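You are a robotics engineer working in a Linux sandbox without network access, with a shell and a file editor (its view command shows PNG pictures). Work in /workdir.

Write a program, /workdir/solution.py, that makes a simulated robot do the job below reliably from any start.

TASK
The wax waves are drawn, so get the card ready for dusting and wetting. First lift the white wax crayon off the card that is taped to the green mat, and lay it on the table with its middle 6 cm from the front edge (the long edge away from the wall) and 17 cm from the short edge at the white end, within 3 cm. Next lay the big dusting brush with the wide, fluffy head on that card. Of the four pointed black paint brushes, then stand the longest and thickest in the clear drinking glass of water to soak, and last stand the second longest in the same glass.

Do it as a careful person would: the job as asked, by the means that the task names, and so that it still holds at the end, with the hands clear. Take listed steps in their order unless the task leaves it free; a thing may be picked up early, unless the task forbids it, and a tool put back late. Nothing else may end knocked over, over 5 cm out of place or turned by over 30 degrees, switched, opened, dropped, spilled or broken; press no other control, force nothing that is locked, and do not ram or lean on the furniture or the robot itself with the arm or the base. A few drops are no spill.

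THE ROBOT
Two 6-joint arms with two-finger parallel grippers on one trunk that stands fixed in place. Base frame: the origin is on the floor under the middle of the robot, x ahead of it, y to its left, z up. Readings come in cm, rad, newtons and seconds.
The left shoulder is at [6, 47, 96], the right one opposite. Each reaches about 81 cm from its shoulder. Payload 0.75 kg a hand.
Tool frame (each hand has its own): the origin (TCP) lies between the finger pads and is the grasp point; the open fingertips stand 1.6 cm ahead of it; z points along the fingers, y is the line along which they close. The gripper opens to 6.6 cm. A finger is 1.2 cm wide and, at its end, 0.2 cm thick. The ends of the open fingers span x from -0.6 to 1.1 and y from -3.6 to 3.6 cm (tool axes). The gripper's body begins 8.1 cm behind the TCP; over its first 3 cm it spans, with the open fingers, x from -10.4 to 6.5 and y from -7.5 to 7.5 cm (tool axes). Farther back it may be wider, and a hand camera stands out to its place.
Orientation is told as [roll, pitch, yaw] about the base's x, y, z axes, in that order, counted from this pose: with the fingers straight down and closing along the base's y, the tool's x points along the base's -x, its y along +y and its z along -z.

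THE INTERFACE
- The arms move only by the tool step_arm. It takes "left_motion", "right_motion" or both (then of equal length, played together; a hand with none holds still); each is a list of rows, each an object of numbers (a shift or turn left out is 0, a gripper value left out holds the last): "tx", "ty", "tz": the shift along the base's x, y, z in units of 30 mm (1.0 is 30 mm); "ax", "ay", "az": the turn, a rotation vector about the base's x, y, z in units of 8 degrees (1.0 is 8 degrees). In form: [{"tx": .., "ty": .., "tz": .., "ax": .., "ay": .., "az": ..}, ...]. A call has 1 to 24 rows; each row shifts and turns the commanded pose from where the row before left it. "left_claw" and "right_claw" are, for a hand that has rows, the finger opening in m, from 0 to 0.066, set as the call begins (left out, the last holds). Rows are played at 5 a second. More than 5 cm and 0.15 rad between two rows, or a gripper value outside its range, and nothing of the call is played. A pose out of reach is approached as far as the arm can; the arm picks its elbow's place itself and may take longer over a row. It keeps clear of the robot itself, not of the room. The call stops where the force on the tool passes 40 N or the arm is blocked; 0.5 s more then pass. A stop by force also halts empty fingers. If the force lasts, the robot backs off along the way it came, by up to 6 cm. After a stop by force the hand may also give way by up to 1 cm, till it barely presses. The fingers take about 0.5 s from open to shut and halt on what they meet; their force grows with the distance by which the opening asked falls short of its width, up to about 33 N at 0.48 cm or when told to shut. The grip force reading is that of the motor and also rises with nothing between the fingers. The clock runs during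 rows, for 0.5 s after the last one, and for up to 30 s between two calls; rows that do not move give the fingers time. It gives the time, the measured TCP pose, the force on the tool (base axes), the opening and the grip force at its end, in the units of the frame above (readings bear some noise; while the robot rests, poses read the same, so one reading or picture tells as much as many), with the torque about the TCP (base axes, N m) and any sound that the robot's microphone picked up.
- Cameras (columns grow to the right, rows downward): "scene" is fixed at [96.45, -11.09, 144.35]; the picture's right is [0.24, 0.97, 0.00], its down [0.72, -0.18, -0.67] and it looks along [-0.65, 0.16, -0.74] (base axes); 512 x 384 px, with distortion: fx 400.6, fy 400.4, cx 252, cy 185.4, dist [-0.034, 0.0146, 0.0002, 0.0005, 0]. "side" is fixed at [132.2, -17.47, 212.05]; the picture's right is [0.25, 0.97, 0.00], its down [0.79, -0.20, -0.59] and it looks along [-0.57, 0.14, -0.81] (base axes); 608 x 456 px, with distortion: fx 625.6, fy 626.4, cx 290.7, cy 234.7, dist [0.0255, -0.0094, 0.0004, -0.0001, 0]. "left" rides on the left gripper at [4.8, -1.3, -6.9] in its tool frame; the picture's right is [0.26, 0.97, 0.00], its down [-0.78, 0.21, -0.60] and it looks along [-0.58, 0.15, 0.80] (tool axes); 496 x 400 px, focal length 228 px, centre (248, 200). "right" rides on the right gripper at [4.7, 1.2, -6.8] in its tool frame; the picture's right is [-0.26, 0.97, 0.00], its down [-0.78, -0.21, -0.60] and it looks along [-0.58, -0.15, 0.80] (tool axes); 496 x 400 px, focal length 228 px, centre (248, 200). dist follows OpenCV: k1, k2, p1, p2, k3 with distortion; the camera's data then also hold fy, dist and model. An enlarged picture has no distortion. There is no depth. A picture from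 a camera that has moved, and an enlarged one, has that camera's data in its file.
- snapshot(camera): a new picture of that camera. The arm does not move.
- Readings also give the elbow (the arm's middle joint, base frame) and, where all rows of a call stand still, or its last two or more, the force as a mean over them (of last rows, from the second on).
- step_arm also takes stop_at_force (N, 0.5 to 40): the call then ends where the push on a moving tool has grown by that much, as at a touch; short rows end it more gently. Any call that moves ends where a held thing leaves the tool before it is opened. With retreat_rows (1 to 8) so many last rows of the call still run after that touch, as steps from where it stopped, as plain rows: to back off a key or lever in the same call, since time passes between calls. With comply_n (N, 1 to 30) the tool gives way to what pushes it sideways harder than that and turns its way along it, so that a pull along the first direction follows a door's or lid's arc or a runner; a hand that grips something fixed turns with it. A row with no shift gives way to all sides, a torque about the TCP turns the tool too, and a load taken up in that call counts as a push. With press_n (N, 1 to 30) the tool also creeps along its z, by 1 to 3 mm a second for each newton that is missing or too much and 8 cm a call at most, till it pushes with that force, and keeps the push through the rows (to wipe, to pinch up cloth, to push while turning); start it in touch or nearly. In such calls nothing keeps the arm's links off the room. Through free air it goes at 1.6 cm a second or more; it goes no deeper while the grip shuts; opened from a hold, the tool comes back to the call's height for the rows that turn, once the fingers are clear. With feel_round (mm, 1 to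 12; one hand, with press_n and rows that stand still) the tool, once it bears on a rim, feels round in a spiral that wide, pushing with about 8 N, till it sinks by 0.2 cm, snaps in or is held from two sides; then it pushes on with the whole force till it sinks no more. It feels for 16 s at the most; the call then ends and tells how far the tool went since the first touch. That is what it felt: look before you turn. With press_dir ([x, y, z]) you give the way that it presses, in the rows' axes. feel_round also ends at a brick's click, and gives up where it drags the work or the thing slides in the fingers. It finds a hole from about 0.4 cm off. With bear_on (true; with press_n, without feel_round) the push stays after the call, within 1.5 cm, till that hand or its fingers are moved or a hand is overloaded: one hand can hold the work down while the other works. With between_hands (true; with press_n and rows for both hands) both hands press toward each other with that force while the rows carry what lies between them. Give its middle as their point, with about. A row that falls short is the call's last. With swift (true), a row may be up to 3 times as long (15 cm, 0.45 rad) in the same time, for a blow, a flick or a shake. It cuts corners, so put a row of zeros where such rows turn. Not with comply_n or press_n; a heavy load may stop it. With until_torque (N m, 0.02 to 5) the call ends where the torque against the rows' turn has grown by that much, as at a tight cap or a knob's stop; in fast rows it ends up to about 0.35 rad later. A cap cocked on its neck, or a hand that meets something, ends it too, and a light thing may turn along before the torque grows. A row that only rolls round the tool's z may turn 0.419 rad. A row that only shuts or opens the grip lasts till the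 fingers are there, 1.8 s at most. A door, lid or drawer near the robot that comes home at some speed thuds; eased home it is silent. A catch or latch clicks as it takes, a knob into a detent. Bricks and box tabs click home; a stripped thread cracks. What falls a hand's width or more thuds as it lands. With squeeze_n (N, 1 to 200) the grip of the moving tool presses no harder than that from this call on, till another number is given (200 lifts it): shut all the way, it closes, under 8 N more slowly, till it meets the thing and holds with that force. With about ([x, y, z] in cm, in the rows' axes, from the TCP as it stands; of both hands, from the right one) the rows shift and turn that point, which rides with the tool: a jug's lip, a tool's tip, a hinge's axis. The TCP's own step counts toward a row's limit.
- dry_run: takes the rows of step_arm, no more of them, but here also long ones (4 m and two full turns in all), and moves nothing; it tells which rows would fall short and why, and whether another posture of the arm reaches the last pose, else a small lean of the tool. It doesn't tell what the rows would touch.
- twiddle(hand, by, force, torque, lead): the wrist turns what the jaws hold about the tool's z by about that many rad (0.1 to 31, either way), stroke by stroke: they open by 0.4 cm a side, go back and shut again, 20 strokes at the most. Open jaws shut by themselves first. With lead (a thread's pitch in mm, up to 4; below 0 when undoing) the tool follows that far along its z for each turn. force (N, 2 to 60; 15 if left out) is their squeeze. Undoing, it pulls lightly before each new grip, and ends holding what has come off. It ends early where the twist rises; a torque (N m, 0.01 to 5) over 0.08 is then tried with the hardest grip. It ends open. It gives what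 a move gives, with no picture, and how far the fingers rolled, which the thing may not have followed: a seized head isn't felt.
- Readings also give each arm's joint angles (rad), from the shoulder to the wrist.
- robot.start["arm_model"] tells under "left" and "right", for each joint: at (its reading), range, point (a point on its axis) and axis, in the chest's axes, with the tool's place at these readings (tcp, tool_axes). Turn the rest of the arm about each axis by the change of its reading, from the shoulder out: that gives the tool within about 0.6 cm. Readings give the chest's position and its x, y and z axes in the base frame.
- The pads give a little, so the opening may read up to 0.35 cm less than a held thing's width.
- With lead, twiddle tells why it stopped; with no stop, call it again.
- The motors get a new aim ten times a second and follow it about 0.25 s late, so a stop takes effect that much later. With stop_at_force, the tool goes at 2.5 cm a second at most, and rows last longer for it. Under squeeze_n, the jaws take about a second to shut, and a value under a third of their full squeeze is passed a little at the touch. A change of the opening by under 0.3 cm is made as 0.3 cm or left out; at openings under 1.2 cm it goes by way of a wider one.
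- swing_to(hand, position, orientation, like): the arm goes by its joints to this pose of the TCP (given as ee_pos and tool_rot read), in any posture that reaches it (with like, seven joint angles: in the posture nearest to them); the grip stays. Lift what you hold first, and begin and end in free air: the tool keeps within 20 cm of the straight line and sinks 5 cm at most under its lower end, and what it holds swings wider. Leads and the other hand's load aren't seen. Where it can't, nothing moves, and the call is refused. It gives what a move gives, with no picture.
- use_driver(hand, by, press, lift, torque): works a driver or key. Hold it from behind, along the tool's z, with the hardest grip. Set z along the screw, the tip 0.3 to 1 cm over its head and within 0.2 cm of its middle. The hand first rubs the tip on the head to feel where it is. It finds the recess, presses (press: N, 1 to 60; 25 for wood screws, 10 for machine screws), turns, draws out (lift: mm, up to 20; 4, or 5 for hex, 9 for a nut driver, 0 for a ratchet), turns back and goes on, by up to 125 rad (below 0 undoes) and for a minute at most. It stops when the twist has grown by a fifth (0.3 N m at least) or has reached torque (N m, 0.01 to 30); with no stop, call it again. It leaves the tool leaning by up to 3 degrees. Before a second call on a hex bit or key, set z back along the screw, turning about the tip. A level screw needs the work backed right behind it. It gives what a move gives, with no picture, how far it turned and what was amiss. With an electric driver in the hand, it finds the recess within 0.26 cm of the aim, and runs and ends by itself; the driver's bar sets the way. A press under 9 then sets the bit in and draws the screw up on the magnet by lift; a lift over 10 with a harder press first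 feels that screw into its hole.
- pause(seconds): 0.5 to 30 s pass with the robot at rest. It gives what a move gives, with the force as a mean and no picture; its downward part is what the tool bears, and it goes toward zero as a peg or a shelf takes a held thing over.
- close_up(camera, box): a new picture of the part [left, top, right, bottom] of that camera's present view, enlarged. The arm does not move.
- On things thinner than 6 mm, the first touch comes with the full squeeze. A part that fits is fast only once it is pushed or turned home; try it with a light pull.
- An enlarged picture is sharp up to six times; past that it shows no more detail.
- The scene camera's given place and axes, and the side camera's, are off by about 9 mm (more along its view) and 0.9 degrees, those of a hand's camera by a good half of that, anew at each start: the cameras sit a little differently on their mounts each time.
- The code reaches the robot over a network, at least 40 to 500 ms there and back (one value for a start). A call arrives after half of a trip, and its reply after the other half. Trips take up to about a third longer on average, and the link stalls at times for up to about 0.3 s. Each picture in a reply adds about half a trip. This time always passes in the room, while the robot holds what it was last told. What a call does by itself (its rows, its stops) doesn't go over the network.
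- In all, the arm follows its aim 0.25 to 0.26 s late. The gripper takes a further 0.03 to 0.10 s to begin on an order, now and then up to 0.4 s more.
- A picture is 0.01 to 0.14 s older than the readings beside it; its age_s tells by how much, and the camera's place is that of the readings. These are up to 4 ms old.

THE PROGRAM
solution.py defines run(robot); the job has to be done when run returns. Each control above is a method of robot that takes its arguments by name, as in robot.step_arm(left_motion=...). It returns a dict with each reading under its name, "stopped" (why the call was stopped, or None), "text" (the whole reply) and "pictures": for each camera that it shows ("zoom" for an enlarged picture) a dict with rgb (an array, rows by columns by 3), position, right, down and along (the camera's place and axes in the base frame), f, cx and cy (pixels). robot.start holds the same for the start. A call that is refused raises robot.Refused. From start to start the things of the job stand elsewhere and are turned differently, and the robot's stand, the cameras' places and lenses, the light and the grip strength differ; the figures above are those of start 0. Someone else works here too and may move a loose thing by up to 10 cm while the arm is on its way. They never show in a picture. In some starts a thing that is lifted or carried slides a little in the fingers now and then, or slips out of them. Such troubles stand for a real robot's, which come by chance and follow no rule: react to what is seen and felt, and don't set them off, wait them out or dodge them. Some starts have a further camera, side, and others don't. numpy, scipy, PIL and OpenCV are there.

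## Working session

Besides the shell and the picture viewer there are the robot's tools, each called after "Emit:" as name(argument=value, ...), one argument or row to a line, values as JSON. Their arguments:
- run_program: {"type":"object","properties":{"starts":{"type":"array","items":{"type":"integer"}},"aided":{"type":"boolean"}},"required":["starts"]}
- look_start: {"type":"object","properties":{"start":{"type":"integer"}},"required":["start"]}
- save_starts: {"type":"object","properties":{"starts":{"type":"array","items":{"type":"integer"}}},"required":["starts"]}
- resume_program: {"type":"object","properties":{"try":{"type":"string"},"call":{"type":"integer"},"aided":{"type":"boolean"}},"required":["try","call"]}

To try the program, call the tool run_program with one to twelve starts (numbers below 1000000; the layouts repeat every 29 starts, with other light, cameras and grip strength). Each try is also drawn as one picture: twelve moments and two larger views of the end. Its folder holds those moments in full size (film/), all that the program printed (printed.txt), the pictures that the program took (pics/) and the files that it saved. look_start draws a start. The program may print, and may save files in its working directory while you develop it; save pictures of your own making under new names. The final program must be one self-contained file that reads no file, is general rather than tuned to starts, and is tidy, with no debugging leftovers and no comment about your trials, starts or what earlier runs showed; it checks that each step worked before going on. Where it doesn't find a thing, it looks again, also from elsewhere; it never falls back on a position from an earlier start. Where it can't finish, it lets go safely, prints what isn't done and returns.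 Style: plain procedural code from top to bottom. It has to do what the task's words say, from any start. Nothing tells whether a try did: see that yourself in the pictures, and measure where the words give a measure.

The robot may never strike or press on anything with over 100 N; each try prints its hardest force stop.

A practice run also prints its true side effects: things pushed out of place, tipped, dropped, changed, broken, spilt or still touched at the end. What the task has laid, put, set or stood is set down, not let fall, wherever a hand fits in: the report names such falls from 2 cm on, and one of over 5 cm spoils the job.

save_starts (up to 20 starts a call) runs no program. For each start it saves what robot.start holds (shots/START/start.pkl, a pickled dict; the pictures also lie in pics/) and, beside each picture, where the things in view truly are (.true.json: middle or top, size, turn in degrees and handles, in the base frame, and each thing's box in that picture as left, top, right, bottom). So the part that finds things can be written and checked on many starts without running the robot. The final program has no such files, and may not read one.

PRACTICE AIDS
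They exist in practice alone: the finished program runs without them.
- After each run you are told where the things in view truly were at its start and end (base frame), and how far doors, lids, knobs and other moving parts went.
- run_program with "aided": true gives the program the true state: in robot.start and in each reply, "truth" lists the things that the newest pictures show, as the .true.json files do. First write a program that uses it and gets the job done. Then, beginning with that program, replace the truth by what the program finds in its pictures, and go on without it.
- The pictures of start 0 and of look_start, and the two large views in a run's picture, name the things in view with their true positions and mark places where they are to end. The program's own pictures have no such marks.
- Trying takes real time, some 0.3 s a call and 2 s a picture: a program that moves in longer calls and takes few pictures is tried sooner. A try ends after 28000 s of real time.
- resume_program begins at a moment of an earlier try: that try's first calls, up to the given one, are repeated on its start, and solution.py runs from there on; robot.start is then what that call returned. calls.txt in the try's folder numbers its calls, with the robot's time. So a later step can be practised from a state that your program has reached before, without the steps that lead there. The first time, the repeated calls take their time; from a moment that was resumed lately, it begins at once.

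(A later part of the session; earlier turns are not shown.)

```bash
cd /workdir && cat src/30_cam.py
```

```text
# ---------------------------------------------------------------- pictures

def given_pose(picture):
    return frame(np.array([picture["right"], picture["down"], picture["along"]]).T, picture["position"])


def camera_pose(world, view, errors):
    pose = view.given @ nudge(errors[:6])
    return pose if view.camera == "scene" else arm_correction(world.arms[view.camera], errors, view.angles) @ pose


def to_pixels(view, local):
    return view.centre + view.focal * local[..., :2] / np.maximum(local[..., 2:], 1e-3)


def project(view, points):
    return to_pixels(view, (points - view.pose[:3, 3]) @ view.pose[:3, :3])


def pixel_index(view, pixels):
    """Rows and columns; points outside the picture fall on its border, which counts as hidden."""
    height, width = view.hidden.shape
    return np.clip(pixels[..., 1], 0, height - 1).astype(np.intp), np.clip(pixels[..., 0], 0, width - 1).astype(np.intp)


def is_visible(view, points):
    return ~view.hidden[pixel_index(view, project(view, points))]


def colours_at(view, points):
    """The picture's colours at these points, NaN where they are hidden."""
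    index = pixel_index(view, project(view, points))
    return np.where(view.hidden[index][..., None], np.nan, view.rgb[index])


def mask_robot(world, view):
    """Mark the pixels in which the robot's arms and fingers show."""
    hidden = np.ones(view.rgb.shape[:2], np.uint8)
    hidden[1:-1, 1:-1] = 0
    ring = heading(np.linspace(0, 2 * np.pi, 12, endpoint=False))
    for hand in HANDS:
        parts = arm_parts(world.arms[hand], tool_pose(world, hand), opening(world, hand))
        for balls in parts[:2] if hand == view.camera else parts:
            centres = seen_from(view.pose, balls[:, :3])
            across = unit(np.cross(centres, [0.0, 1.0, 0.0]))
            rims = ring[:, :1, None] * across + ring[:, 1:2, None] * unit(np.cross(centres, across))
            points = (centres + rims * (balls[:, 3:] + (0.15 if hand == view.camera else 0.4))).reshape(-1, 3)
            points = points[points[:, 2] > 0.3]
            if len(points):
                pixels = np.clip(to_pixels(view, points), -2e4, 2e4).astype(np.int32)
                cv2.fillConvexPoly(hidden, cv2.convexHull(pixels), 1)
    view.hidden = hidden > 0


def place_view(world, view, wobble=np.zeros(6)):
    view.pose, view.wobble = camera_pose(world, view, errors_of(world, view.camera)) @ nudge(wobble), wobble
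    mask_robot(world, view)


def make_view(world, camera, picture):
    view = SimpleNamespace(camera=camera, rgb=picture["rgb"].astype(np.float32), given=given_pose(picture),
                           focal=picture["f"], centre=np.array([picture["cx"], picture["cy"]]),
                           angles=None if camera == "scene" else read_angles(world, camera))
    place_view(world, view)
    return view


def take_view(world, camera, points=None):
    """A new picture without distortion, enlarged round these points."""
    first = world.robot.start["pictures"][camera]
    size = np.array(first["rgb"].shape[1::-1])
    low, span = np.zeros(2), size
    if points is not None:
        pose = given_pose(first) if camera == "scene" else tool_pose(world, camera) @ world.arms[camera].mount
        local = seen_from(pose @ nudge(errors_of(world, camera)[:6]), points)
        pixels = np.clip([first["cx"], first["cy"]] + first["f"] * local[:, :2] / np.maximum(local[:, 2:], 1), 0, size)
        span = size * np.clip((np.ptp(pixels, axis=0) / size).max(), 0.25, 1)
        low = np.clip((pixels.min(0) + pixels.max(0) - span) / 2, 0, size - span)
    reply = world.robot.close_up(camera=camera, box=[int(value) for value in (*low, *(low + span))])
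    return make_view(world, camera, reply["pictures"]["zoom"])


# ---------------------------------------------------------------- the table and the calibration

def table_frame(site):
    """Origin at the white end's front corner, x along the front edge, y toward the wall."""
    return frame(turn_about(2, site[3]), site[:3])


def mat_frame(site):
    return table_frame(site) @ frame(turn_about(2, site[6]), [site[4], site[5], 0])


def on_table(world, *places):
    return carry(table_frame(world.calibration), np.array(places, float))


def mat_inset(mat, points):
    """How far points lie inside the outline of the mat at this pose."""
    return (np.divide(MAT_SIZE, 2) - np.abs(seen_from(mat, points)[..., :2])).min(-1)


def is_green(colours):
    red, green, blue = np.moveaxis(colours + 10, -1, 0)
    return (green > 1.3 * red) & (green > 0.95 * blue)


def find_mat(view):
    """The green mat's pose, at the height at which it has its true size, or None."""
    cells = grid(np.arange(10, 110, 0.2), np.arange(-60, 60, 0.2), [USUAL_TABLE_HEIGHT])
    green = is_green(cv2.blur(np.nan_to_num(colours_at(view, cells)).reshape(500, 600, 3), (3, 3)))
    for bridge in (3, 25):
        closed = cv2.morphologyEx(green.astype(np.uint8), cv2.MORPH_CLOSE, np.ones((bridge, bridge)))
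        for outline in cv2.findContours(closed, cv2.RETR_EXTERNAL, cv2.CHAIN_APPROX_SIMPLE)[0]:
            corners = cv2.boxPoints(cv2.minAreaRect(outline))[:, ::-1] * 0.2 + cells[0, :2]
            sides = sorted([corners[1] - corners[0], corners[2] - corners[1]], key=np.linalg.norm)
            scales = np.linalg.norm(sides, axis=1) / MAT_SIZE
            if np.all(np.abs(scales - 1) < 0.2) and abs(scales[0] - scales[1]) < 0.1:
                eye = view.pose[:3, 3]
                middle = eye + (np.r_[corners.mean(0), USUAL_TABLE_HEIGHT] - eye) / scales.mean()
                return frame(turn_about(2, np.arctan2(sides[0][1], sides[0][0])), middle)
    return None


def find_site(view):
    """A first estimate of the mat and of the white end's edges round it, or None."""
    mat = find_mat(view)
    if mat is None:
        return None
    ways = heading(np.radians(np.arange(360)))[:, None, None]
    distances = np.arange(6, 55, 0.25)
    points = mat[:3, 3] + distances[:, None, None] * ways + np.linspace(-20, 20, 31)[:, None] * np.cross(UP, ways)
    light = np.log(colours_at(view, points)[..., 2] + 10)
    light[mat_inset(mat, points) > -0.4] = np.nan
    drops = light[:, :-3] - light[:, 3:]
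    share = (drops > 0.2).sum(-1) / np.maximum(np.isfinite(drops).sum(-1), 12)
    first = np.argmax(share > 0.5, 1)[:, None] + np.arange(4)
    near = np.take_along_axis(share, np.minimum(first, share.shape[1] - 1), 1)
    strength = near.sum(1) * (share > 0.5).any(1)
    edge = distances[0] + 0.25 * (dot(first, near) / np.maximum(near.sum(1), 1e-9) + 1.5)
    dark, short, front = (np.arange(360) + np.array([[0], [180], [270]])) % 360
    fits = (np.abs(edge[dark] + edge[short] - WHITE_END[0]) < 4) & (-dot(mat[:3, 3], ways[front, 0, 0]) > edge[front])
    scores = fits * strength[dark] * strength[short] * strength[front]
    best = np.argmax(scores)
    if scores[best] == 0:
        return None
    corner = mat[:3, 3] + (edge[best] - WHITE_END[0]) * ways[best, 0, 0] + edge[front[best]] * ways[front[best], 0, 0]
    table = np.r_[corner, np.radians(best)]
    mat = np.linalg.inv(table_frame(table)) @ mat
    return np.r_[table, mat[:2, 3], yaw_of(mat)]


def edge_marks(start, end, spacing):
    """Pairs of close points along an edge that has its brighter side on the right."""
    start, end = np.array(start, float), np.array(end, float)
    shares = np.linspace(0.06, 0.94, spacing)[:, None, None] + np.array([[0], [1e-3]])
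    return start + shares * (end - start)


def site_marks(site, eye):
    """Marks on the mat's outline and on those table edges whose side face is turned away from the eye."""
    marks = []
    for start, end in zip(MAT_CORNERS, np.roll(MAT_CORNERS, -1, 0)):
        height = MAT_THICKNESS * (np.cross(end - start, eye[0] - start)[2] > 0)
        marks.append(carry(mat_frame(site), edge_marks(start + height * UP, end + height * UP, 24)))
    table = table_frame(site)
    marks.append(carry(table, edge_marks([WHITE_END[0], 34, 0], [WHITE_END[0], 0, 0], 36)))
    if eye[1][1] > 0:
        marks.append(carry(table, edge_marks([WHITE_END[0], 0, 0], [0, 0, 0], 50)))
    if eye[1][0] > 0:
        marks.append(carry(table, edge_marks([0, 0, 0], [0, 55, 0], 50)))
    return np.concatenate(marks)


def finger_marks(width):
    outline = FINGER_OUTLINE + [0, width / 2, 0]
    marks = np.concatenate([edge_marks(outline[k], outline[k + 1], count) for k, count in ((0, 10), (2, 4), (3, 10))])
    return np.concatenate([marks, marks[:, ::-1] * [1, -1, 1]])


def mark_pixels(view, marks):
    """Where marks given in the camera's axes show, and the direction toward their brighter side."""
    pixels = to_pixels(view, marks)
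    along = unit(pixels[..., 1, :] - pixels[..., 0, :])
    return pixels[..., 0, :], np.stack([-along[..., 1], along[..., 0]], -1)


def nearest_edges(light, pixels, normals, reach):
    """How far from each mark the strongest rise in brightness within reach lies, and whether it is a clear one."""
    steps = np.arange(-reach - 2, reach + 2.1, 0.5)
    line = pixels[:, None] + steps[:, None] * normals[:, None] - 0.5
    profile = map_coordinates(light, [line[..., 1], line[..., 0]], order=1, mode="nearest")
    rise = gaussian_filter1d(profile, 1.5, order=1)[:, 3:-3] / profile.max(1, keepdims=True)
    peak = rise[:, 1:-1].argmax(1)
    before, top, after = np.take_along_axis(rise, peak[:, None] + np.arange(3), 1).T
    offset = steps[peak + 4] + 0.25 * np.clip((before - after) / np.minimum(before - 2 * top + after, -1e-9), -2, 2)
    return offset, (top > 0.03) & (top >= np.maximum(before, after))


def search_edges(light, hidden_at, pixels, normals, jacobian, spread):
    """Among the changes that the spread allows, the one that lays the marks best on rises in brightness."""
    steps = np.arange(-90, 91)
    line = pixels[:, None] + steps[:, None] * normals[:, None]
    profile = np.log(map_coordinates(light, [line[..., 1] - 0.5, line[..., 0] - 0.5], order=1, mode="nearest"))
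    random, root = np.random.default_rng(0), np.linalg.cholesky(spread)
    trials = np.zeros((1, len(spread)))
    for scale, blur in ((1.2, 4), (0.5, 3), (0.3, 2.5), (0.15, 2), (0.08, 1.5)):
        rise = np.clip(gaussian_filter1d(profile, blur, order=1) * blur, 0, 0.22)
        rise = np.where(hidden_at(line), 0.08, rise)
        trials = with_variants(random, trials, 4000, scale)
        offsets = np.clip(np.rint(trials @ (jacobian @ root).T) + 90, 0, 180).astype(np.intp)
        trials = trials[np.argsort(0.02 * dot(trials, trials) - rise[np.arange(len(pixels)), offsets].sum(1))[:40]]
    return root @ trials[0]


def calibrate(world, view, hidden, used, marks_at, wobble):
    """Fit marks to the picture's edges and, if they fit well, update the calibration as a Kalman filter does.

    marks_at(values) gives the marks in the camera's axes for the used numbers of the calibration
    followed by this picture's own wobble. Returns that wobble, or None.
    """
    def hidden_at(pixels):
        return hidden[pixel_index(view, pixels)]

    known = world.covariance[np.ix_(used, used)]
    prior, spread = np.r_[world.calibration[used], np.zeros(6)], block_diag(known, np.diag(wobble ** 2))
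    certainty, light = np.linalg.inv(spread), cv2.GaussianBlur(view.rgb[..., 0] + view.rgb[..., 2] + 20, (0, 0), 0.8)
    values = prior
    for reach in (None, 6, 4, 3, 2):
        pixels, normals = mark_pixels(view, marks_at(values))
        shown = ~hidden_at(pixels)
        if shown.sum() < 40:
            return None
        pixels, normals = pixels[shown], normals[shown]
        jacobian = slopes(lambda trial: dot(to_pixels(view, marks_at(trial)[shown, 0]), normals), values)
        if reach is None:
            values = prior + search_edges(light, hidden_at, pixels, normals, jacobian, spread)
            continue
        offsets, clear = nearest_edges(light, pixels, normals, reach)
        change = np.zeros(len(values))
        for _ in range(4):
            weighted = jacobian.T * clear / (1 + ((offsets - jacobian @ change) / (0.3 * reach)) ** 2)
            posterior = np.linalg.inv(certainty + weighted @ jacobian)
            change = posterior @ (weighted @ offsets + certainty @ (prior - values))
        values = values + change
    matched = clear & (np.abs(offsets - jacobian @ change) < 1.2)
    NOTE(world, '  calibrate', view.camera, int(matched.sum()), len(matched), (values - prior) @ certainty @ (values - prior), quiet=matched.mean() >= 0.8 and (values - prior) @ certainty @ (values - prior) < 25)
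    if matched.mean() < 0.8 or (values - prior) @ certainty @ (values - prior) > 40:
        return None
    gain = world.covariance[:, used] @ np.linalg.inv(known)
    world.calibration = world.calibration + gain @ (values - prior)[:-6]
    world.covariance = world.covariance - gain @ (known - posterior[:-6, :-6]) @ gain.T
    return values[-6:]


def calibrate_on_fingers(world, view):
    """Learn how the hand camera sits on its mount from the outline of the fingers."""
    mount, marks = world.arms[view.camera].mount, finger_marks(opening(world, view.camera))
    wobble = calibrate(world, view, np.zeros_like(view.hidden), ERRORS[view.camera][:6],
                       lambda values: seen_from(mount @ nudge(values[:6]) @ nudge(values[6:]), marks),
                       np.array([0.05] * 3 + [0.001] * 3))
    place_view(world, view)
    return wobble is not None


def calibrate_on_site(world, view):
    """Learn where the camera and its arm truly are from the edges of the mat and the table."""
    mat, table = mat_frame(world.calibration), table_frame(world.calibration)
    eye = [seen_from(pose, view.pose[None, :3, 3])[0] for pose in (mat, table)]
    points = site_marks(world.calibration, eye)[:, 0]
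    along, inward, _ = seen_from(table, points).T
    apart = (mat_inset(mat, points) < -0.6) | (np.minimum(WHITE_END[0] - along, inward) > 0.6)

    def marks_at(values):
        camera = camera_pose(world, view, values[len(SITE):-6]) @ nudge(values[-6:])
        return seen_from(camera, site_marks(values, eye)[apart])

    wobble = calibrate(world, view, view.hidden, np.r_[SITE, ERRORS[view.camera]], marks_at,
                       np.array([0.02] * 3 + [0.0003] * 3 if view.camera == "scene" else [0.15] * 3 + [0.003] * 3))
    if wobble is not None:
        place_view(world, view, wobble)
    return wobble is not None
```

```bash
cd /workdir && cat src/40_things.py
```

```text
# ---------------------------------------------------------------- the shapes of the things

def table_height(world):
    return world.calibration[2]


def table_inset(world, points):
    """How far points lie inside the table's front and short edges."""
    return seen_from(table_frame(world.calibration), points)[..., :2].min(-1)


def ground_height(world, points):
    """The height of the table or the mat under these points."""
    return table_height(world) + MAT_THICKNESS * (mat_inset(mat_frame(world.calibration), points) > 0)


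def length(name):
    return PROFILES[name][-1][0]


def radius_at(name, along):
    """A rod's radius at distances from its middle. A rod's pose has its x axis toward the tip."""
    return np.interp(along + length(name) / 2, *np.array([row[:2] for row in PROFILES[name]]).T)


def rod_points(poses, along):
    return carry(poses, np.outer(along, [1, 0, 0]))


def rod_balls(name, poses):
    along = np.linspace(-0.5, 0.5, 21) * length(name)
    return make_balls(rod_points(poses, along), radius_at(name, along))


def rod_pose(middles, ways):
    across = unit(np.cross(UP, ways))
    return frame(np.stack([ways, across, np.cross(ways, across)], -1), middles)


def lying(world, name, middles, yaws):
    """Poses of a rod at rest on the table."""
    height, slope = RESTING[name]
    middles = middles * [1, 1, 0] + (ground_height(world, middles)[:, None] + height) * UP
    return rod_pose(middles, unit(heading(yaws) + slope * UP))


def standing(name, glass, bearings, leans, outward, sideways):
    """Poses of a brush with its tip on the glass's floor, so far off the centre, and its butt toward the bearing."""
    toward = heading(bearings)
    tips = glass[:3, 3] + GLASS_FLOOR * UP - outward[:, None] * toward + sideways[:, None] * np.cross(UP, toward)
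    ways = -np.sin(leans)[:, None] * toward - np.cos(leans)[:, None] * UP
    return rod_pose(tips - length(name) / 2 * ways, ways)


def resting_in_glass(name, glass, bearings, twists):
    """Poses of a brush that leans on the rim at these bearings, with its tip at the wall about opposite."""
    tips = glass[:3, 3] + GLASS_FLOOR * UP - 3.1 * heading(bearings + twists)
    ways = unit(tips - glass[:3, 3] - GLASS_HEIGHT * UP - (3.55 - 1.25 * radius_at(name, 0)) * heading(bearings))
    return rod_pose(tips - length(name) / 2 * ways, ways)


def end_on(eyes, poses):
    """The cosine of the angle between a rod and the line of sight to it."""
    return np.abs(dot(poses[..., :3, 0], unit(poses[..., :3, 3] - eyes)))


def is_upright(pose):
    return pose[2, 0] < -0.5


def thing_gaps(name, pose, balls):
    """Each ball's gap to a thing. The glass counts as solid."""
    x, y, z = np.moveaxis((balls[..., :3] - pose[:3, 3]) @ pose[:3, :3], -1, 0)
    if name == GLASS:
        return corner_gap(np.hypot(x, y) - GLASS_RIM - 0.4, z - GLASS_HEIGHT - 0.3) - balls[..., 3]
    beyond = np.maximum(np.abs(x) - length(name) / 2, 0)
    return np.sqrt(beyond ** 2 + y ** 2 + z ** 2) - radius_at(name, x) - balls[..., 3]


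# ---------------------------------------------------------------- finding the things

def add_channels(world, view):
    """Judge each pixel's colour against the table's white. Hidden pixels get NaN."""
    table = colours_at(view, on_table(world, *grid(np.arange(1, 47), np.arange(1, 50), [0])))
    table = table[np.isfinite(table[:, 0])]
    if len(table) > 300 or view.camera not in world.whites:
        world.whites[view.camera] = np.median(table if len(table) > 30 else view.rgb.reshape(-1, 3), 0)
    red, green, blue = cv2.split(cv2.GaussianBlur(view.rgb, (0, 0), 0.6) / world.whites[view.camera].astype(np.float32))
    light, warmth = (red + green + blue) / 3, (red - blue) / (red + blue + 0.05)
    span = int(4 * view.focal / (view.pose[2, 3] - table_height(world))) | 1
    lit = cv2.morphologyEx(cv2.medianBlur(light, 5), cv2.MORPH_CLOSE, np.ones((span, span)))
    shade, plain = light / np.clip(cv2.blur(lit, (5, 5)), 0.6, 1.15), ramp(green - red, 0.16, 0.08)
    matt = cv2.morphologyEx(shade, cv2.MORPH_OPEN, np.ones((span // 8 + 2,) * 2))
    view.channels = np.empty(light.shape + (7,), np.float32)
    view.channels[..., IS_BLACK] = ramp(shade, 0.68, 0.38) * plain * ramp(red - blue, 0.24, 0.12)
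    view.channels[..., IS_ORANGE] = ramp(warmth, 0.15, 0.3)
    view.channels[..., IS_JET] = ramp(matt, 0.42, 0.25) * plain
    view.channels[..., LOG_LIGHT] = np.log(light + 0.1)
    view.channels[..., COOLNESS] = cv2.GaussianBlur((green + blue - 2 * red) / (light + 0.1), (0, 0), 1.2)
    view.channels[..., DARKNESS] = ramp(shade, 0.95, 0.3) * plain
    view.channels[..., WARMTH] = warmth
    view.channels[view.hidden] = np.nan


def sample(view, points, channel):
    return view.channels[pixel_index(view, project(view, points)) + (channel,)]


def rod_samples(view, poses, along, offsets, channels):
    """A channel's values at places along a rod, and at each of them at offsets across it as the camera sees it."""
    across = unit(np.cross(poses[:, :3, 0], poses[:, :3, 3] - view.pose[:3, 3]))
    return sample(view, rod_points(poses, along)[:, :, None] + offsets[..., None] * across[:, None, None], channels)


def brush_evidence(view, name, poses, count, slack):
    """How well a view bears out a brush at these poses, and how much of it shows, both as shares of the whole."""
    profile = PROFILES[name]
    distances = np.linspace(profile[0][0] + 0.1, length(name) - 0.5, count)
    looks = np.array([row[2] for row in profile])[np.searchsorted([row[0] for row in profile], distances) - 1]
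    along = distances - length(name) / 2
    radii = np.maximum(radius_at(name, along), 0.15)
    offsets = np.c_[np.outer(np.maximum(radii / 2, radii - 0.28), [-1, 0, 1]), np.outer(radii + 0.3 + slack, [-1, 1])]
    values = rod_samples(view, poses, along, offsets, looks[:, :1].astype(int))
    inside, beside, painted = values[..., :3].mean(-1), values[..., 3:].max(-1), looks[:, 3] < 0
    scores = np.clip(looks[:, 1] * inside + looks[:, 2] * beside + looks[:, 3], painted - 2.0, painted * 1.0)
    return np.nansum(scores, -1) / painted.sum(), np.isfinite(scores[:, painted]).mean(-1)


def print_likeness(rows, along):
    """How well four rows along the crayon show its two printed bands alike, with no marks in two rows beside it."""
    count = len(along)
    band_pass = gaussian_filter1d(np.eye(count), count / 35) - gaussian_filter1d(np.eye(count), count / 5)
    rows, pattern = rows @ band_pass, unit(-np.interp(np.abs(along), *CRAYON_PRINT) @ band_pass)
    inside, skew, beside = rows[:, :4].mean(1), (rows[:, :2] - rows[:, 2:4]).mean(1), rows[:, 4:]
    bands = inside @ (np.stack([along < 0, along > 0]) * pattern).T
    clutter = np.sort(dot(beside, beside)) @ [3, 0.4] + 0.3 * dot(skew, skew) + 0.001 * count
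    likeness = (bands.sum(-1) - 0.25 * np.ptp(bands, axis=-1)) / np.sqrt(dot(inside, inside) + clutter)
    return 2.5 * likeness - 1.35 - ramp(inside.std(1), 0.2, 0.4)


def crayon_evidence(view, poses, count, slack):
    """The evidence for the crayon, which is white on white but for its print. The mat's green may lie beside it."""
    along, aside = np.linspace(-3.8, 3.8, count), 0.8 + slack / 3
    offsets = np.array([-0.26, -0.09, 0.09, 0.26, -aside, aside])
    light, cool = (rod_samples(view, poses, along, offsets, kind).swapaxes(1, 2) for kind in (LOG_LIGHT, COOLNESS))
    share = np.where(np.isfinite(light).mean((1, 2)) > 0.85, 1, 0)
    weights = np.nan_to_num(np.maximum(ramp(cool, 0.3, 0.1), np.abs(offsets[:, None]) < aside))
    levels = np.nansum(light * weights, -1) / np.maximum(weights.sum(-1), 1)
    rows = np.nan_to_num(light - levels[..., None]) * weights
    butt, middle, tip = (rows[:, :4, part].mean((1, 2)) for part in (along < -3.45, np.abs(along) < 1.2, along > 3.45))
    too_dark = ramp(levels[:, :4].mean(1), -0.55, -1.0) + ramp(middle - np.minimum(butt, tip), 0.25, 0.7)
    too_green = ramp(np.nan_to_num(cool[:, 1:3]).mean(1).max(-1), 0.35, 0.8)
    return (print_likeness(rows, along) - too_dark - too_green) * share, share


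def raised_evidence(view, name, rods, count):
    """How well a view bears out a paint brush off the table, by its dark handle, bright ferrule and orange hair.

    The view may show it a little shifted and turned. Returns the scores and the poses as the view shows them.
    """
    shifts, turns = grid(np.arange(-0.6, 0.61, 0.2), [-0.04, 0, 0.04]).T
    across = unit(np.cross(rods[:, :3, 0], rods[:, :3, 3] - view.pose[:3, 3]))[:, None]
    poses = rod_pose(rods[:, None, :3, 3] + shifts[:, None] * across, rods[:, None, :3, 0] + turns[:, None] * across)
    distances = np.linspace(0.3, length(name) - 1, count)
    ferrule, hair = (next(row[0] for row in PROFILES[name] if row[2] == kind) for kind in (BARE, ORANGE))
    along = distances - length(name) / 2
    values = rod_samples(view, poses.reshape(-1, 4, 4), along, np.outer(radius_at(name, along) + 0.35, [0, -1, 1]),
                         np.where(distances > hair, WARMTH, LOG_LIGHT)[:, None])
    inside, rises = values[..., 0], values[..., 1:] - values[..., :1]
    rises = np.where(np.isnan(rises), rises[..., ::-1] / 2, rises)
    dark, warm = 2 * ramp(inside, -0.5, -0.82) - 1, 2 * ramp(inside, 0.15, 0.35) - 1
    as_handle = np.minimum(dark, np.clip(rises / 0.25, -1, 1).mean(-1))
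    as_ferrule = np.minimum(-dark, ramp(rises, 0, -0.3).mean(-1))
    as_hair = 2 * np.minimum(warm, ramp(rises, 0, -0.15).mean(-1))
    scores = np.select([distances < ferrule, distances < hair], [as_handle, as_ferrule], as_hair)
    scores = np.nan_to_num(scores).mean(-1).reshape(len(rods), -1) - 0.1 * shifts ** 2 - 20 * turns ** 2
    return scores.max(1), poses[np.arange(len(rods)), scores.argmax(1)]


def rod_evidence(view, name, poses, count=50, slack=0.0):
    if name == CRAYON:
        return crayon_evidence(view, poses, count, slack)
    return brush_evidence(view, name, poses, count, slack)


def merit(view, name, poses):
    """The evidence, with a brush's hidden parts counted as half right so that they don't push a fit aside."""
    score, shown = rod_evidence(view, name, poses)
    return score if name == CRAYON else score + (1 - shown) / 2


def fit_rod(view, name, pose):
    """The pose of a lying rod near this one that fits best."""
    def rating(changes):
        return merit(view, name, pose @ nudge(changes)) - 0.003 * np.square(changes / LYING_SPREAD).sum(-1)

    best = pose @ nudge(climb(rating, LYING_SPREAD))
    score, shown = np.ravel(rod_evidence(view, name, best[None]))
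    return SimpleNamespace(pose=best, quality=score / max(shown, 0.5), shown=shown)


def follow_lying(world, view, name, pose):
    """The best fit of a rod that lies at this pose, elsewhere on its line, or turned round about its handle."""
    shifts, flips = grid(np.arange(-10, 10.1, 0.5), [0, 1]).T
    poses = lying(world, name, rod_points(pose, shifts - 0.36 * length(name) * flips), yaw_of(pose) + np.pi * flips)
    moves = np.abs(shifts) + 2 * flips
    there, elsewhere = poses[np.argmin(moves)], poses[np.argmax(merit(view, name, poses) - 0.06 * np.minimum(moves, 4))]
    fit = fit_rod(view, name, there)
    if np.abs(there - elsewhere).max() > 0.6:
        other = fit_rod(view, name, elsewhere)
        if other.quality > fit.quality and other.shown > min(fit.shown - 0.2, 0.8):
            return other
    return fit


def lying_candidates(world, view, name):
    """Poses about the table's white end with a brush's middle on a black line or a crayon's band on a dark spot."""
    far_end = WHITE_END[0] + (10 if name in (CRAYON, DUSTER) else 2)
    cells = on_table(world, *grid(np.arange(-2, far_end, 0.3), np.arange(-2, 56, 0.3), [RESTING[name][0] + 0.1]))
    ring = cells[:, None] + (radius_at(name, 0) + 0.8) * heading(np.arange(8) * np.pi / 4) @ view.pose[:3, :3].T
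    if name == CRAYON:
        spots, anchor = cells[sample(view, cells, DARKNESS) - np.sort(sample(view, ring, DARKNESS))[:, -2] > 0.12], 2.4
    else:
        channel = PROFILES[name][1][2][0]
        beside = np.nan_to_num(sample(view, ring, channel), nan=1).reshape(-1, 2, 4).max(1).min(1)
        spots, anchor = cells[sample(view, cells, channel) - beside > 0.5], 0.0
    spot, yaws = grid(np.arange(0, len(spots), len(spots) // 600 + 1), np.radians(np.arange(0, 360, 5))).T
    return lying(world, name, spots[spot.astype(int)] - anchor * heading(yaws), yaws)


def is_ruled_out(world, view, others, name, poses):
    """Whether a rod at these poses would lie in the place of another, or might be the glass or what stands in it."""
    balls, shares = rod_balls(name, poses), np.zeros(len(poses))
    for other, pose in others.items():
        if other != GLASS:
            shares += (thing_gaps(other, pose, balls) < -0.1).mean(-1)
        elif name == CRAYON or name in soaking(world):
            glass = make_balls(carry(pose, np.outer([3, 6, 9], UP)), GLASS_RIM)
            shares += blocked_share(view.pose[:3, 3], balls[..., :3], glass, 0.3)
    return shares > 0.3


def best_fits(view, name, poses):
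    """Fits from the four best of these poses that lie apart from each other, the best fit first."""
    poses, fits = poses[np.argsort(-rod_evidence(view, name, poses, slack=0.3)[0])], []
    while len(poses) and len(fits) < 4:
        fits.append(fit_rod(view, name, poses[0]))
        poses = poses[np.linalg.norm(poses[:, :3, 3] - poses[0, :3, 3], axis=1) > 4]
    return sorted(fits, key=lambda fit: -fit.quality * fit.shown)


def is_this_brush(world, view, name, fit):
    """Whether the fit shows from butt to hair, has orange hair, and isn't bettered by a brush of another size."""
    whole = rod_points(fit.pose, np.linspace(-0.55, 0.45, 20) * length(name))
    hair = rod_points(fit.pose, length(name) / 2 - np.linspace(1.2, 2.2, 5))
    if not is_visible(view, whole).all() or sample(view, hair, IS_ORANGE).mean() < 0.4:
        return False
    for rival in {DUSTER, THICK, MEDIUM, THIN} - {name}:
        quality = follow_lying(world, view, rival, fit.pose).quality
        NOTE(world, "  rival", name[:14], rival[:14], fit.quality, quality, quiet=quality < fit.quality - 0.15)
        if quality > fit.quality + 0.12 * (name != DUSTER and radius_at(rival, 0) < radius_at(name, 0)):
            return False
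    return True


def closer_view(world, view, points):
    closer = take_view(world, view.camera, points)
    place_view(world, closer, view.wobble)
    add_channels(world, closer)
    return closer


def search_lying(world, view, name, others):
    """The best fit of a rod anywhere on the table that a closer look bears out, or None."""
    poses = lying_candidates(world, view, name)
    poses = poses[np.argsort(-rod_evidence(view, name, poses, 16, 0.6)[0])[:800]]
    for fit in best_fits(view, name, poses[~is_ruled_out(world, view, others, name, poses)]):
        if fit.quality < DOUBTFUL_FIT or fit.shown < 0.9 or is_ruled_out(world, view, others, name, fit.pose[None])[0]:
            continue
        closer = closer_view(world, view, rod_points(fit.pose, np.array([-0.7, 0.7]) * length(name)))
        fit = follow_lying(world, closer, name, fit.pose)
        if fit.quality > SURE_FIT and (name == CRAYON or is_this_brush(world, closer, name, fit)):
            return fit
        NOTE(world, "  refused", view.camera, fit=fit, name=name)
    return None


def strike_out(view, name, pose):
    """Hide a rod's picture, so that it can't be taken for another one."""
    along, struck = np.linspace(-0.55, 0.5, 80) * length(name), np.zeros(view.hidden.shape, np.uint8)
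    for centre, radius in zip(seen_from(view.pose, rod_points(pose, along)), radius_at(name, along) + 0.15):
        if centre[2] > 2:
            pixel = to_pixels(view, centre).astype(int).tolist()
            cv2.circle(struck, pixel, round(view.focal * radius / centre[2]), 1, -1)
    view.channels[struck > 0] = np.nan


def search_standing(world, view, name):
    """The pose in which a paint brush shows at rest in the glass, or None."""
    bearings, twists = grid(np.radians(np.arange(0, 360, 4)), np.radians(np.arange(-64, 65, 16))).T
    rods = resting_in_glass(name, world.things[GLASS], bearings, twists)
    scores, shown = raised_evidence(view, name, rods, 40)
    scores[end_on(view.pose[:3, 3], rods) > 0.975] = 0  # any dark spot would fit these
    best = np.argmax(scores - 0.05 * twists ** 2)
    NOTE(world, "  standing", view.camera, fit=SimpleNamespace(pose=rods[best], quality=scores[best], shown=1), name=name)
    strike_out(view, name, shown[best])
    return rods[best] if scores[best] > RAISED_FIT else None


def glass_evidence(view, places, count=32):
    """How well a view bears out the glass at these places, by its rim and its bluish water, and how much shows."""
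    ring = heading(np.arange(count) * 2 * np.pi / count)[:, None]
    rim = ring * (GLASS_RIM + np.array([[0], [-0.4], [0.4]])) + GLASS_HEIGHT * UP
    water = ring * (WATER_RADIUS + np.array([[-0.5], [0.5]])) + WATER_LEVEL * UP
    light = sample(view, places[:, None, None] + rim, LOG_LIGHT)
    cool = sample(view, places[:, None, None] + water, COOLNESS)
    rises = light[..., 1:] - light[..., :1]
    ridge = np.clip(np.maximum(rises.min(-1), -0.6 * rises.max(-1)) / 0.2, -0.3, 1)
    tint = np.clip((cool[..., 0] - cool[..., 1]) / 0.08, -1, 1) * (cool[..., 0] < 0.5)
    marks = np.concatenate([ridge, ridge, tint], -1)
    return np.nan_to_num(marks).mean(-1), np.isfinite(marks).mean(-1)


def fit_glass(view, place):
    place = place + climb(lambda shifts: glass_evidence(view, place + shifts)[0], np.array([0.4, 0.4, 0]), 120)
    score, shown = np.ravel(glass_evidence(view, place[None]))
    return SimpleNamespace(pose=frame(np.eye(3), place), quality=1.15 * score / max(shown, 0.5), shown=shown)


def search_glass(world, view):
    places = on_table(world, *grid(np.arange(0, 50, 0.4), np.arange(0, 45, 0.4), [0]))
    fit = fit_glass(view, places[glass_evidence(view, places, 16)[0].argmax()])
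    return fit if fit.quality > GOOD_FIT and fit.shown > 0.6 else None


def soaking(world):
    return {name for name, pose in world.things.items() if is_upright(pose)}


def fit_near(world, views, name):
    """The best fit of a thing at or near its last place, or None where no view shows that place."""
    known, fits = world.things[name], []
    for view in views:
        fit = fit_glass(view, known[:3, 3]) if name == GLASS else follow_lying(world, view, name, known)
        NOTE(world, "  follow", view.camera, fit=fit, name=name, quiet=fit.quality > SURE_FIT or fit.shown < 0.5)
        if fit.shown > 0.5:
            fits.append(fit)
            if fit.quality > SURE_FIT:
                break
    return max(fits, key=lambda fit: fit.quality, default=None)


def pose_change(old, new):
    return np.linalg.norm((old - new)[:2, 3]) + 5 * abs(np.sin(yaw_of(old) - yaw_of(new)))


def update_things(world, views, wanted):
    """Bring the poses of the things on the table up to date, and tell which are gone or are wanted and don't show.

    Each is sought near its last place first, and everywhere if that leaves a doubt. A weak fit
    only confirms the last place, and a brush that is plainly gone from there is forgotten.
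    """
    names = [name for name in THINGS if not (world.load and name == world.load.name)]
    known = set(world.things) - soaking(world)
    fits = {name: fit_near(world, views, name) if name in known else None for name in names}
    found = {name: fit.pose for name, fit in fits.items() if fit and fit.quality > SURE_FIT}
    sought = set(wanted) | set(names) - set(world.things)
    doubtful = [name for name, fit in fits.items() if name not in found and (name in sought or fit and fit.shown > 0.7)]
    for view, name in product(views, doubtful):
        if name not in found:
            others = {other: pose for other, pose in world.things.items() if other not in doubtful} | found
            fit = search_glass(world, view) if name == GLASS else search_lying(world, view, name, others)
            NOTE(world, "  search", view.camera, fit=fit, name=name)
            if fit and (not fits[name] or fit.quality > fits[name].quality + 0.1):
                found[name] = fit.pose
    for name in doubtful:
        if fits[name] and name not in found:
            if fits[name].quality > DOUBTFUL_FIT and pose_change(world.things[name], fits[name].pose) < 2:
                found[name] = world.things[name]
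            elif fits[name].quality < -0.7 and name not in (CRAYON, GLASS):
                del world.things[name]
    for name in soaking(world) if GLASS in found else ():
        world.things[name] = shifted(world.things[name], (found[GLASS] - world.things[GLASS])[:3, 3])
    world.things.update(found)
    return (set(wanted) - set(found)) | (known - set(world.things))
```

```bash
cd /workdir && cat src/50_plan.py
```

```text
# ---------------------------------------------------------------- keeping clear

def other_hand(hand):
    return HANDS[1 - HANDS.index(hand)]


def arm_balls(arm, pose, width):
    return np.concatenate(arm_parts(arm, pose, width)[:-1], -2)


def present_balls(world, hand):
    return np.concatenate(arm_parts(world.arms[hand], tool_pose(world, hand), opening(world, hand)))


def fixed_gaps(world, hand, balls):
    """Each ball's gap to the robot's stand, the furniture at the sides and the other arm, less a reserve."""
    x, y, z, radius = np.moveaxis(balls, -1, 0)
    other = present_balls(world, other_hand(hand))[::-3]
    arm = (cdist(balls[..., :3].reshape(-1, 3), other[:, :3]) - other[:, 3]).min(1).reshape(x.shape)
    return np.minimum.reduce([corner_gap(x - STAND_FRONT, z - STAND_TOP) - 1, arm - 4,
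                              corner_gap(FREE_SIDEWAYS - np.abs(y), z - FURNITURE_TOP)]) - radius


def gaps(world, hand, balls, ignore=(), table=True):
    """The least gap between a set of balls and everything round them."""
    least = fixed_gaps(world, hand, balls)
    if table:
        least = np.minimum(least, balls[..., 2] - balls[..., 3] - table_height(world))
    for name, pose in world.things.items():
        if name not in ignore:
            least = np.minimum(least, thing_gaps(name, pose, balls))
    return least.min(-1)


def shortfall(value, wanted):
    """A cost that rises from 0 at the wanted value to 1 at nothing."""
    return np.maximum(1 - value / wanted, 0) ** 2


def strain(arm, angles):
    """The cost of a stretched elbow, with which the joints' friction reads as a large force on the tool."""
    return 4 * shortfall(angles[..., 2] - arm.crank, 0.9)


def scene_eye(world):
    return np.array(world.robot.start["pictures"]["scene"]["position"])


def free_ways(start, end):
    """Joint paths that rise more or less on the way and turn the wrist early or late, with their costs."""
    lifts, timings = grid([0, 0.06, 0.12, 0.2, 0.3, 0.45, 0.6], [0, -1, 1]).T[..., None, None]
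    shares = PROGRESS + timings * PROGRESS * (1 - PROGRESS) * [-1, -1, -1, 1, 1, 1]
    paths = start + shares * (end - start) - lifts * ARCH * np.eye(6)[1]
    return paths, 4 * lifts.ravel() + 0.1 * np.abs(timings.ravel())


def load_places(world, paths):
    """Where the load's middle is along these paths, at the height of its lower end."""
    load = world.load
    rods = arm_chain(world.arms[load.hand], paths)[2] @ load.hold
    return rods[..., :3, 3] - length(load.name) / 2 * np.abs(rods[..., 2:3, 0]) * UP


def carrying_ways(world, start, end):
    """The free ways and level ones that bow aside or upward, with costs that keep a load low and over the table."""
    arm, free = world.arms[world.load.hand], free_ways(start, end)[0]
    places = load_places(world, free[:3])
    first, way = places[0, 0], places[0, -1] - places[0, 0]
    aside, up = grid([0, -4, 4, -8, 8, -13, 13], [0, 1.5, 3, 5, 8]).T[..., None, None, None]
    level = first + PROGRESS * way + ARCH * (aside * unit(np.cross(UP, way)) + up * UP)
    level = arm_angles(arm, shifted(arm_chain(arm, free[:3])[2], level - places))
    paths = np.concatenate([free, level.reshape(-1, *free.shape[1:])])
    places = load_places(world, paths)
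    costs = 0.04 * (places[..., 2] - table_height(world)) + 0.1 * ramp(table_inset(world, places), 5, 0)
    costs += 3 * shortfall(joint_room(arm, paths), 0.2) + strain(arm, paths)
    return paths, costs.sum(-1) + 10 * np.square(np.diff(paths, axis=1)).sum((1, 2))


def travel(world, hand, goal):
    """Take the hand, with what it holds, through free air to this pose along the best of several ways."""
    arm, loaded = world.arms[hand], world.load and world.load.hand == hand
    start, end = arm_angles(arm, tool_pose(world, hand)), arm_angles(arm, goal)
    paths, costs = carrying_ways(world, start, end) if loaded else free_ways(start, end)
    poses = arm_chain(arm, paths)[2]
    balls = arm_balls(arm, poses, opening(world, hand))
    if loaded:
        balls = np.concatenate([balls, rod_balls(world.load.name, poses @ world.load.hold)], -2)
    clear = gaps(world, hand, balls)
    best = np.argmin(costs + 3 * shortfall(clear, 4).sum(-1))
    if clear[best].min() < min(0, clear[best, 0] - 0.3):
        raise Trouble("there is no free way for the %s hand" % hand)
    follow(world, hand, paths[best], 2.5 if world.load else 4.0)


# ---------------------------------------------------------------- places to look from

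def viewpoints(arm, eyes, target):
    """Tool poses, in all rolls, with the camera at one of these places and the target near the finger tips."""
    eye, roll, tilt = grid(np.arange(len(eyes)), np.arange(16) * np.pi / 8, [0.22, 0.42]).T
    eyes = eyes[eye.astype(int)]
    ways = unit(target - eyes)
    across = unit(np.cross([1.0, 0.1, 0.0], ways))
    axes = np.stack([np.cross(across, ways), across, ways], -1) @ turn_about(2, roll) @ turn_about(1, tilt)
    poses = frame(axes, eyes - axes @ arm.mount[:3, 3])
    return poses[joint_room(arm, arm_angles(arm, poses)) > 0.15]


def viewing_costs(world, hand, poses, points):
    """The costs of a cramped posture, of a long way to it and of points that the hand's camera would not see."""
    arm = world.arms[hand]
    angles, cameras, balls = arm_angles(arm, poses), poses @ arm.mount, arm_balls(arm, poses, OPEN)
    local, clear = seen_from(cameras, points), gaps(world, hand, balls)
    unseen = np.any(np.abs(local[..., :2]) > local[..., 2:] * [1.0, 0.8], -1).mean(-1)
    for cover in (balls[:, :2 * len(FINGER_BALLS)], present_balls(world, other_hand(hand))):
        unseen += blocked_share(cameras[:, :3, 3], points, cover)
    costs = 3 * shortfall(joint_room(arm, angles), 0.5) + strain(arm, angles) + 5 * shortfall(clear, 4) + 4 * unseen
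    return np.where(clear > 1, costs + 0.1 * np.abs(angles - read_angles(world, hand)).sum(-1), np.inf)


def watch(world, hand, points):
    """Park the hand at its side, open and out of the fixed camera's way, with its own camera on these points."""
    arm = world.arms[hand]
    eyes = grid([22, 30, 38], np.sign(arm.shoulder[1]) * np.array([35, 41]), [110, 118])
    poses = viewpoints(arm, eyes, points.mean(0))
    costs = viewing_costs(world, hand, poses, points)
    costs += 8 * blocked_share(scene_eye(world), points, arm_balls(arm, poses, OPEN))
    if not np.isfinite(costs.min()):
        raise Trouble("the %s hand has no free place to wait in" % hand)
    if np.abs(arm_angles(arm, poses[np.argmin(costs)]) - read_angles(world, hand)).max() > 0.12:
        travel(world, hand, poses[np.argmin(costs)])
    if opening(world, hand) < OPEN - 0.5:
        set_opening(world, hand, OPEN, 1)


def inspect(world, hands, points, earlier):
    """Bring one of these hands to see the points against the white table, in a posture unlike the earlier ones."""
    target, options = points.mean(0), []
    for hand in hands:
        arm = world.arms[hand]
        poses = viewpoints(arm, target + grid(np.arange(-24, 19, 6), np.arange(-18, 19, 6), [30]), target)
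        eyes = carry(poses, arm.mount[None, :3, 3])
        behind = eyes + (points - eyes) * (eyes[..., 2:] - table_height(world)) / (eyes[..., 2:] - points[:, 2:])
        costs = viewing_costs(world, hand, poses, points) + np.linalg.norm(eyes[:, 0] - target, axis=1) / 8
        costs += 5 * (table_inset(world, behind) < 1).mean(-1)
        for name in soaking(world):
            costs += 4 * ramp(end_on(eyes[:, 0], world.things[name]), 0.85, 0.97)
        for angles in earlier[hand]:
            changes = (arm_angles(arm, poses) - angles) * [2, 2, 1.5, 1.5, 1.5, 0.7]
            costs += 4 * shortfall(np.linalg.norm(changes, axis=1), 3)
        options += [(cost, hand, pose) for cost, pose in zip(costs, poses) if np.isfinite(cost)]
    if not options:
        raise Trouble("there is no free place to look from")
    _, hand, pose = min(options, key=lambda option: option[0])
    travel(world, hand, pose)
    earlier[hand].append(read_angles(world, hand))
    return hand


# ---------------------------------------------------------------- grips and deliveries

def backed_off(poses, distance):
    return shifted(poses, -np.asarray(distance)[..., None] * poses[..., :3, 2])


def grip_poses(world, name, grips):
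    """For grips (place along the rod, pitch toward its tip, roll, half turn): tool poses with the finger tips
    on the ground, and the rod's poses in the tool's axes."""
    along, pitch, roll, half_turn = grips.T
    rods = turned(world.things[name], 0, roll)
    axes = rods[:, :3, :3] @ turn_about(1, np.pi - pitch) @ turn_about(2, half_turn)
    places = rod_points(world.things[name], along)
    poses = frame(axes, places - axes @ FINGER_TIP)
    tips = FINGER_BALLS[:2]
    lowest = (carry(poses, tips[:, :3] * [1, 0, 1])[..., 2] - tips[:, 3]).min(1)
    lowest -= (radius_at(name, along) + 0.1) * np.abs(axes[:, 2, 1])
    bite = (lowest - ground_height(world, places)) / -axes[:, 2, 2]
    poses = backed_off(poses, -np.clip(bite, 0.1, 1.3))
    return poses, np.linalg.inv(poses) @ rods


def grip_width(name, along):
    return 2 * radius_at(name, along)


def reach_costs(arm, poses):
    angles = arm_angles(arm, poses)
    room = joint_room(arm, angles)
    return np.where(room > 0.06, 5 * shortfall(room, 0.6) + strain(arm, angles), np.inf)


def gap_costs(gap, wanted):
    return np.where(gap > -0.15, 4 * shortfall(gap, wanted), np.inf)


def hand_gaps(world, hand, poses, width, ignore):
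    """The gap round the arm, whose fingers alone may touch the table."""
    balls = arm_balls(world.arms[hand], poses, width)
    above = (balls[..., 2] - balls[..., 3])[..., 2 * len(FINGER_BALLS):].min(-1) - table_height(world)
    return np.minimum(gaps(world, hand, balls, ignore, table=False), above - 1)


def grip_options(world, hand, name):
    """Grips that this hand can reach, with their costs."""
    grips = grid(GRIP_PLACES[name], GRIP_PITCHES, GRIP_ROLLS, [0, np.pi])
    poses = grip_poses(world, name, grips)[0]
    arm, place = world.arms[hand], grips[:, 0] - GRIP_PLACES[name][0]
    pitch, roll = np.abs(grips[:, 1:3].T)
    costs = 0.1 * place ** 2 + (pitch / 0.55) ** 4 + (pitch / 0.9) ** 2 + (roll / 0.25) ** 2 + 25 * pitch * roll ** 2
    costs += 2 * ramp(roll, 0.46, 0.53) + reach_costs(arm, poses) + 0.3 * reach_costs(arm, backed_off(poses, HOVER))
    keep = np.argsort(costs)[:min(400, np.isfinite(costs).sum())]
    grips, poses, costs = grips[keep], poses[keep], costs[keep]
    width = grip_width(name, GRIP_PLACES[name][0]) + GRIP_PLAY
    down = np.min([hand_gaps(world, hand, backed_off(poses, back), width, [name]) for back in (0, HOVER / 2)], 0)
    over = hand_gaps(world, hand, backed_off(poses, HOVER), OPEN, [name])
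    lifted = gaps(world, hand, rod_balls(name, shifted(world.things[name], -HOVER / 2 * poses[:, :3, 2])), [name])
    costs += gap_costs(down, 1.5) + 0.5 * gap_costs(over, 2) + 0.5 * shortfall(lifted, 1)
    return [SimpleNamespace(hand=hand, grip=grip, cost=cost) for grip, cost in zip(grips, costs) if np.isfinite(cost)]


def crayon_goal(world):
    return on_table(world, CRAYON_GOAL + (0,))[0]


def crayon_miss(world, poses):
    """How far the crayon's middle may be from its goal; it lies a little to either side of the label's middle."""
    return np.linalg.norm((rod_points(poses, [-0.6, 0.6]) - crayon_goal(world))[..., :2], axis=-1).max(-1)


def crayon_places(world):
    """Poses round the crayon's goal, as near to it as the things that lie there allow."""
    distance, bearing, yaw = grid([0, 0.8, 1.4, 1.8, 2.1, 2.3], np.arange(16) * np.pi / 8, np.arange(36) * np.pi / 18).T
    poses = lying(world, CRAYON, crayon_goal(world) + distance[:, None] * heading(bearing), yaw)
    balls = rod_balls(CRAYON, poses)
    gap = np.min([thing_gaps(name, pose, balls).min(-1) for name, pose in world.things.items() if name != CRAYON], 0)
    miss, inset = crayon_miss(world, poses), table_inset(world, balls[..., :3]).min(-1)
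    costs = 0.5 * miss ** 2 + 9 * ramp(miss, 2.1, 2.9) + 2 * gap_costs(gap, 2.5) + 4 * shortfall(inset, 2)
    keep = np.argsort(np.where((distance == 0) & (bearing > 0), np.inf, costs))[:300]
    return poses[keep], costs[keep]


def duster_places(world):
    """Poses along the card that bring both the belly and the head of the dusting brush onto it."""
    mat = mat_frame(world.calibration)
    back, aside, yaw = grid([0.8, 1.7, 2.5], [0, -1.2, 1.2], np.arange(36) * np.pi / 18).T
    ways = heading(yaw_of(mat) + yaw)
    middles = mat[:3, 3] - back[:, None] * ways + aside[:, None] * np.cross(UP, ways)
    poses = lying(world, DUSTER, middles, yaw_of(mat) + yaw)
    return poses, 0.6 * (back - 1.7) ** 2 + 0.5 * aside ** 2 + 6 * np.cos(yaw) ** 2


def brush_places(world, name):
    """Poses of a paint brush that leans in the glass much as it will rest there."""
    styles = np.array([[0.52, 2.2, 0, 0], [0.45, 1.8, 1.4, 0.5], [0.45, 1.8, -1.4, 0.5], [0.35, 1.7, 0, 1],
                       [0.3, 1.2, 1.7, 2], [0.3, 1.2, -1.7, 2]])  # lean, outward, sideways, cost
    style, bearing = grid(np.arange(len(styles)), np.arange(24) * np.pi / 12).T
    lean, outward, sideways, costs = styles[style.astype(int)].T
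    poses = shifted(standing(name, world.things[GLASS], bearing, lean, outward, sideways), 0.3 * UP)
    if name == THICK and MEDIUM in world.things:  # leave room for the hand that takes the next brush
        butts = world.things[GLASS][:3, 3] + 10 * heading(bearing)
        next_grip = rod_points(world.things[MEDIUM], GRIP_PLACES[MEDIUM][:1])
        costs = costs + 4 * shortfall(np.linalg.norm(butts - next_grip, axis=1), 22)
    return poses, costs


def entry_shifts(name, rods):
    """From where a rod is to end to where its way down begins: a paint brush's with its tip over the glass."""
    if name not in (THICK, MEDIUM):
        return np.broadcast_to(5 * UP, rods[..., :3, 3].shape)
    return (GLASS_HEIGHT - GLASS_FLOOR + 3) * UP - 5.2 * rods[..., :3, 0] * [1, 1, 0]


def plan_delivery(world, hand, name, hold, near=None):
    """The best pose for the rod at its goal, rolled as the hand would have it, and its cost."""
    arm, in_glass = world.arms[hand], name in (THICK, MEDIUM)
    if in_glass:
        rods, costs = brush_places(world, name)
        rolls, roll_weight = np.arange(24) * np.pi / 12, 0
    else:
        rods, costs = crayon_places(world) if name == CRAYON else duster_places(world)
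        rolls, roll_weight = np.radians([0, 8, -8, 16, -16, 24, -24]), 11
    rods, costs = turned(rods[:, None], 0, rolls).reshape(-1, 4, 4), (costs[:, None] + roll_weight * rolls ** 2).ravel()
    poses, shifts = rods @ np.linalg.inv(hold), entry_shifts(name, rods)
    costs += reach_costs(arm, poses) + 0.5 * reach_costs(arm, shifted(poses, shifts))
    costs += 2 * ramp(poses[:, 2, 2], -0.6, 0.1) ** 2
    if near is not None:
        costs += 0.3 * np.abs(arm_angles(arm, shifted(poses, shifts)) - near).sum(-1)
    for stage, count in enumerate((500, 60)):
        keep = np.argsort(costs)[:min(count, np.isfinite(costs).sum())]
        rods, poses, shifts, costs = rods[keep], poses[keep], shifts[keep], costs[keep]
        if not len(keep):
            return None, np.inf
        if stage == 0:
            costs += gap_costs(hand_gaps(world, hand, poses, 2.2, [name]), 2)
            costs += 0.5 * shortfall(gaps(world, hand, rod_balls(name, rods), [name, GLASS], table=False), 0.8)
    way = [shifted(poses, shifts), shifted(poses, shifts / 2), backed_off(poses, HOVER / 2), backed_off(poses, HOVER)]
    costs += gap_costs(np.min([hand_gaps(world, hand, pose, 3, [name]) for pose in way], 0), 2)
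    costs += 0.3 * reach_costs(arm, way[-1])
    lowered = np.concatenate([rod_balls(name, shifted(rods, share * shifts)) for share in (0, 0.25, 0.5, 0.75, 1)], 1)
    costs += 1.5 * shortfall(gaps(world, hand, lowered, [name, GLASS], table=False), 0.8)
    if in_glass:
        lower_half = rod_points(way[0] @ hold, np.linspace(0, 9, 5))
        costs += 1.5 * blocked_share(scene_eye(world), lower_half, arm_balls(arm, way[0], 1))
    best = np.argmin(costs)
    return rods[best], costs[best]


def plan_grip(world, name):
    """The hand and the grip that serve best both for taking the rod and for delivering it."""
    options = grip_options(world, "left", name) + grip_options(world, "right", name)
    best, least, deliveries = None, np.inf, {}
    for option in sorted(options, key=lambda option: option.cost):
        kind = (option.hand, *option.grip[[0, 1, 3]])
        if option.cost > least - 1 or kind in deliveries or len(deliveries) >= (24 if best else 80):
            continue
        deliveries[kind] = plan_delivery(world, option.hand, name, grip_poses(world, name, option.grip[None])[1][0])[1]
        if option.cost + deliveries[kind] < least:
            best, least = option, option.cost + deliveries[kind]
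    if best is None:
        raise Trouble("no hand can take the %s to its place" % name)
    return best
```

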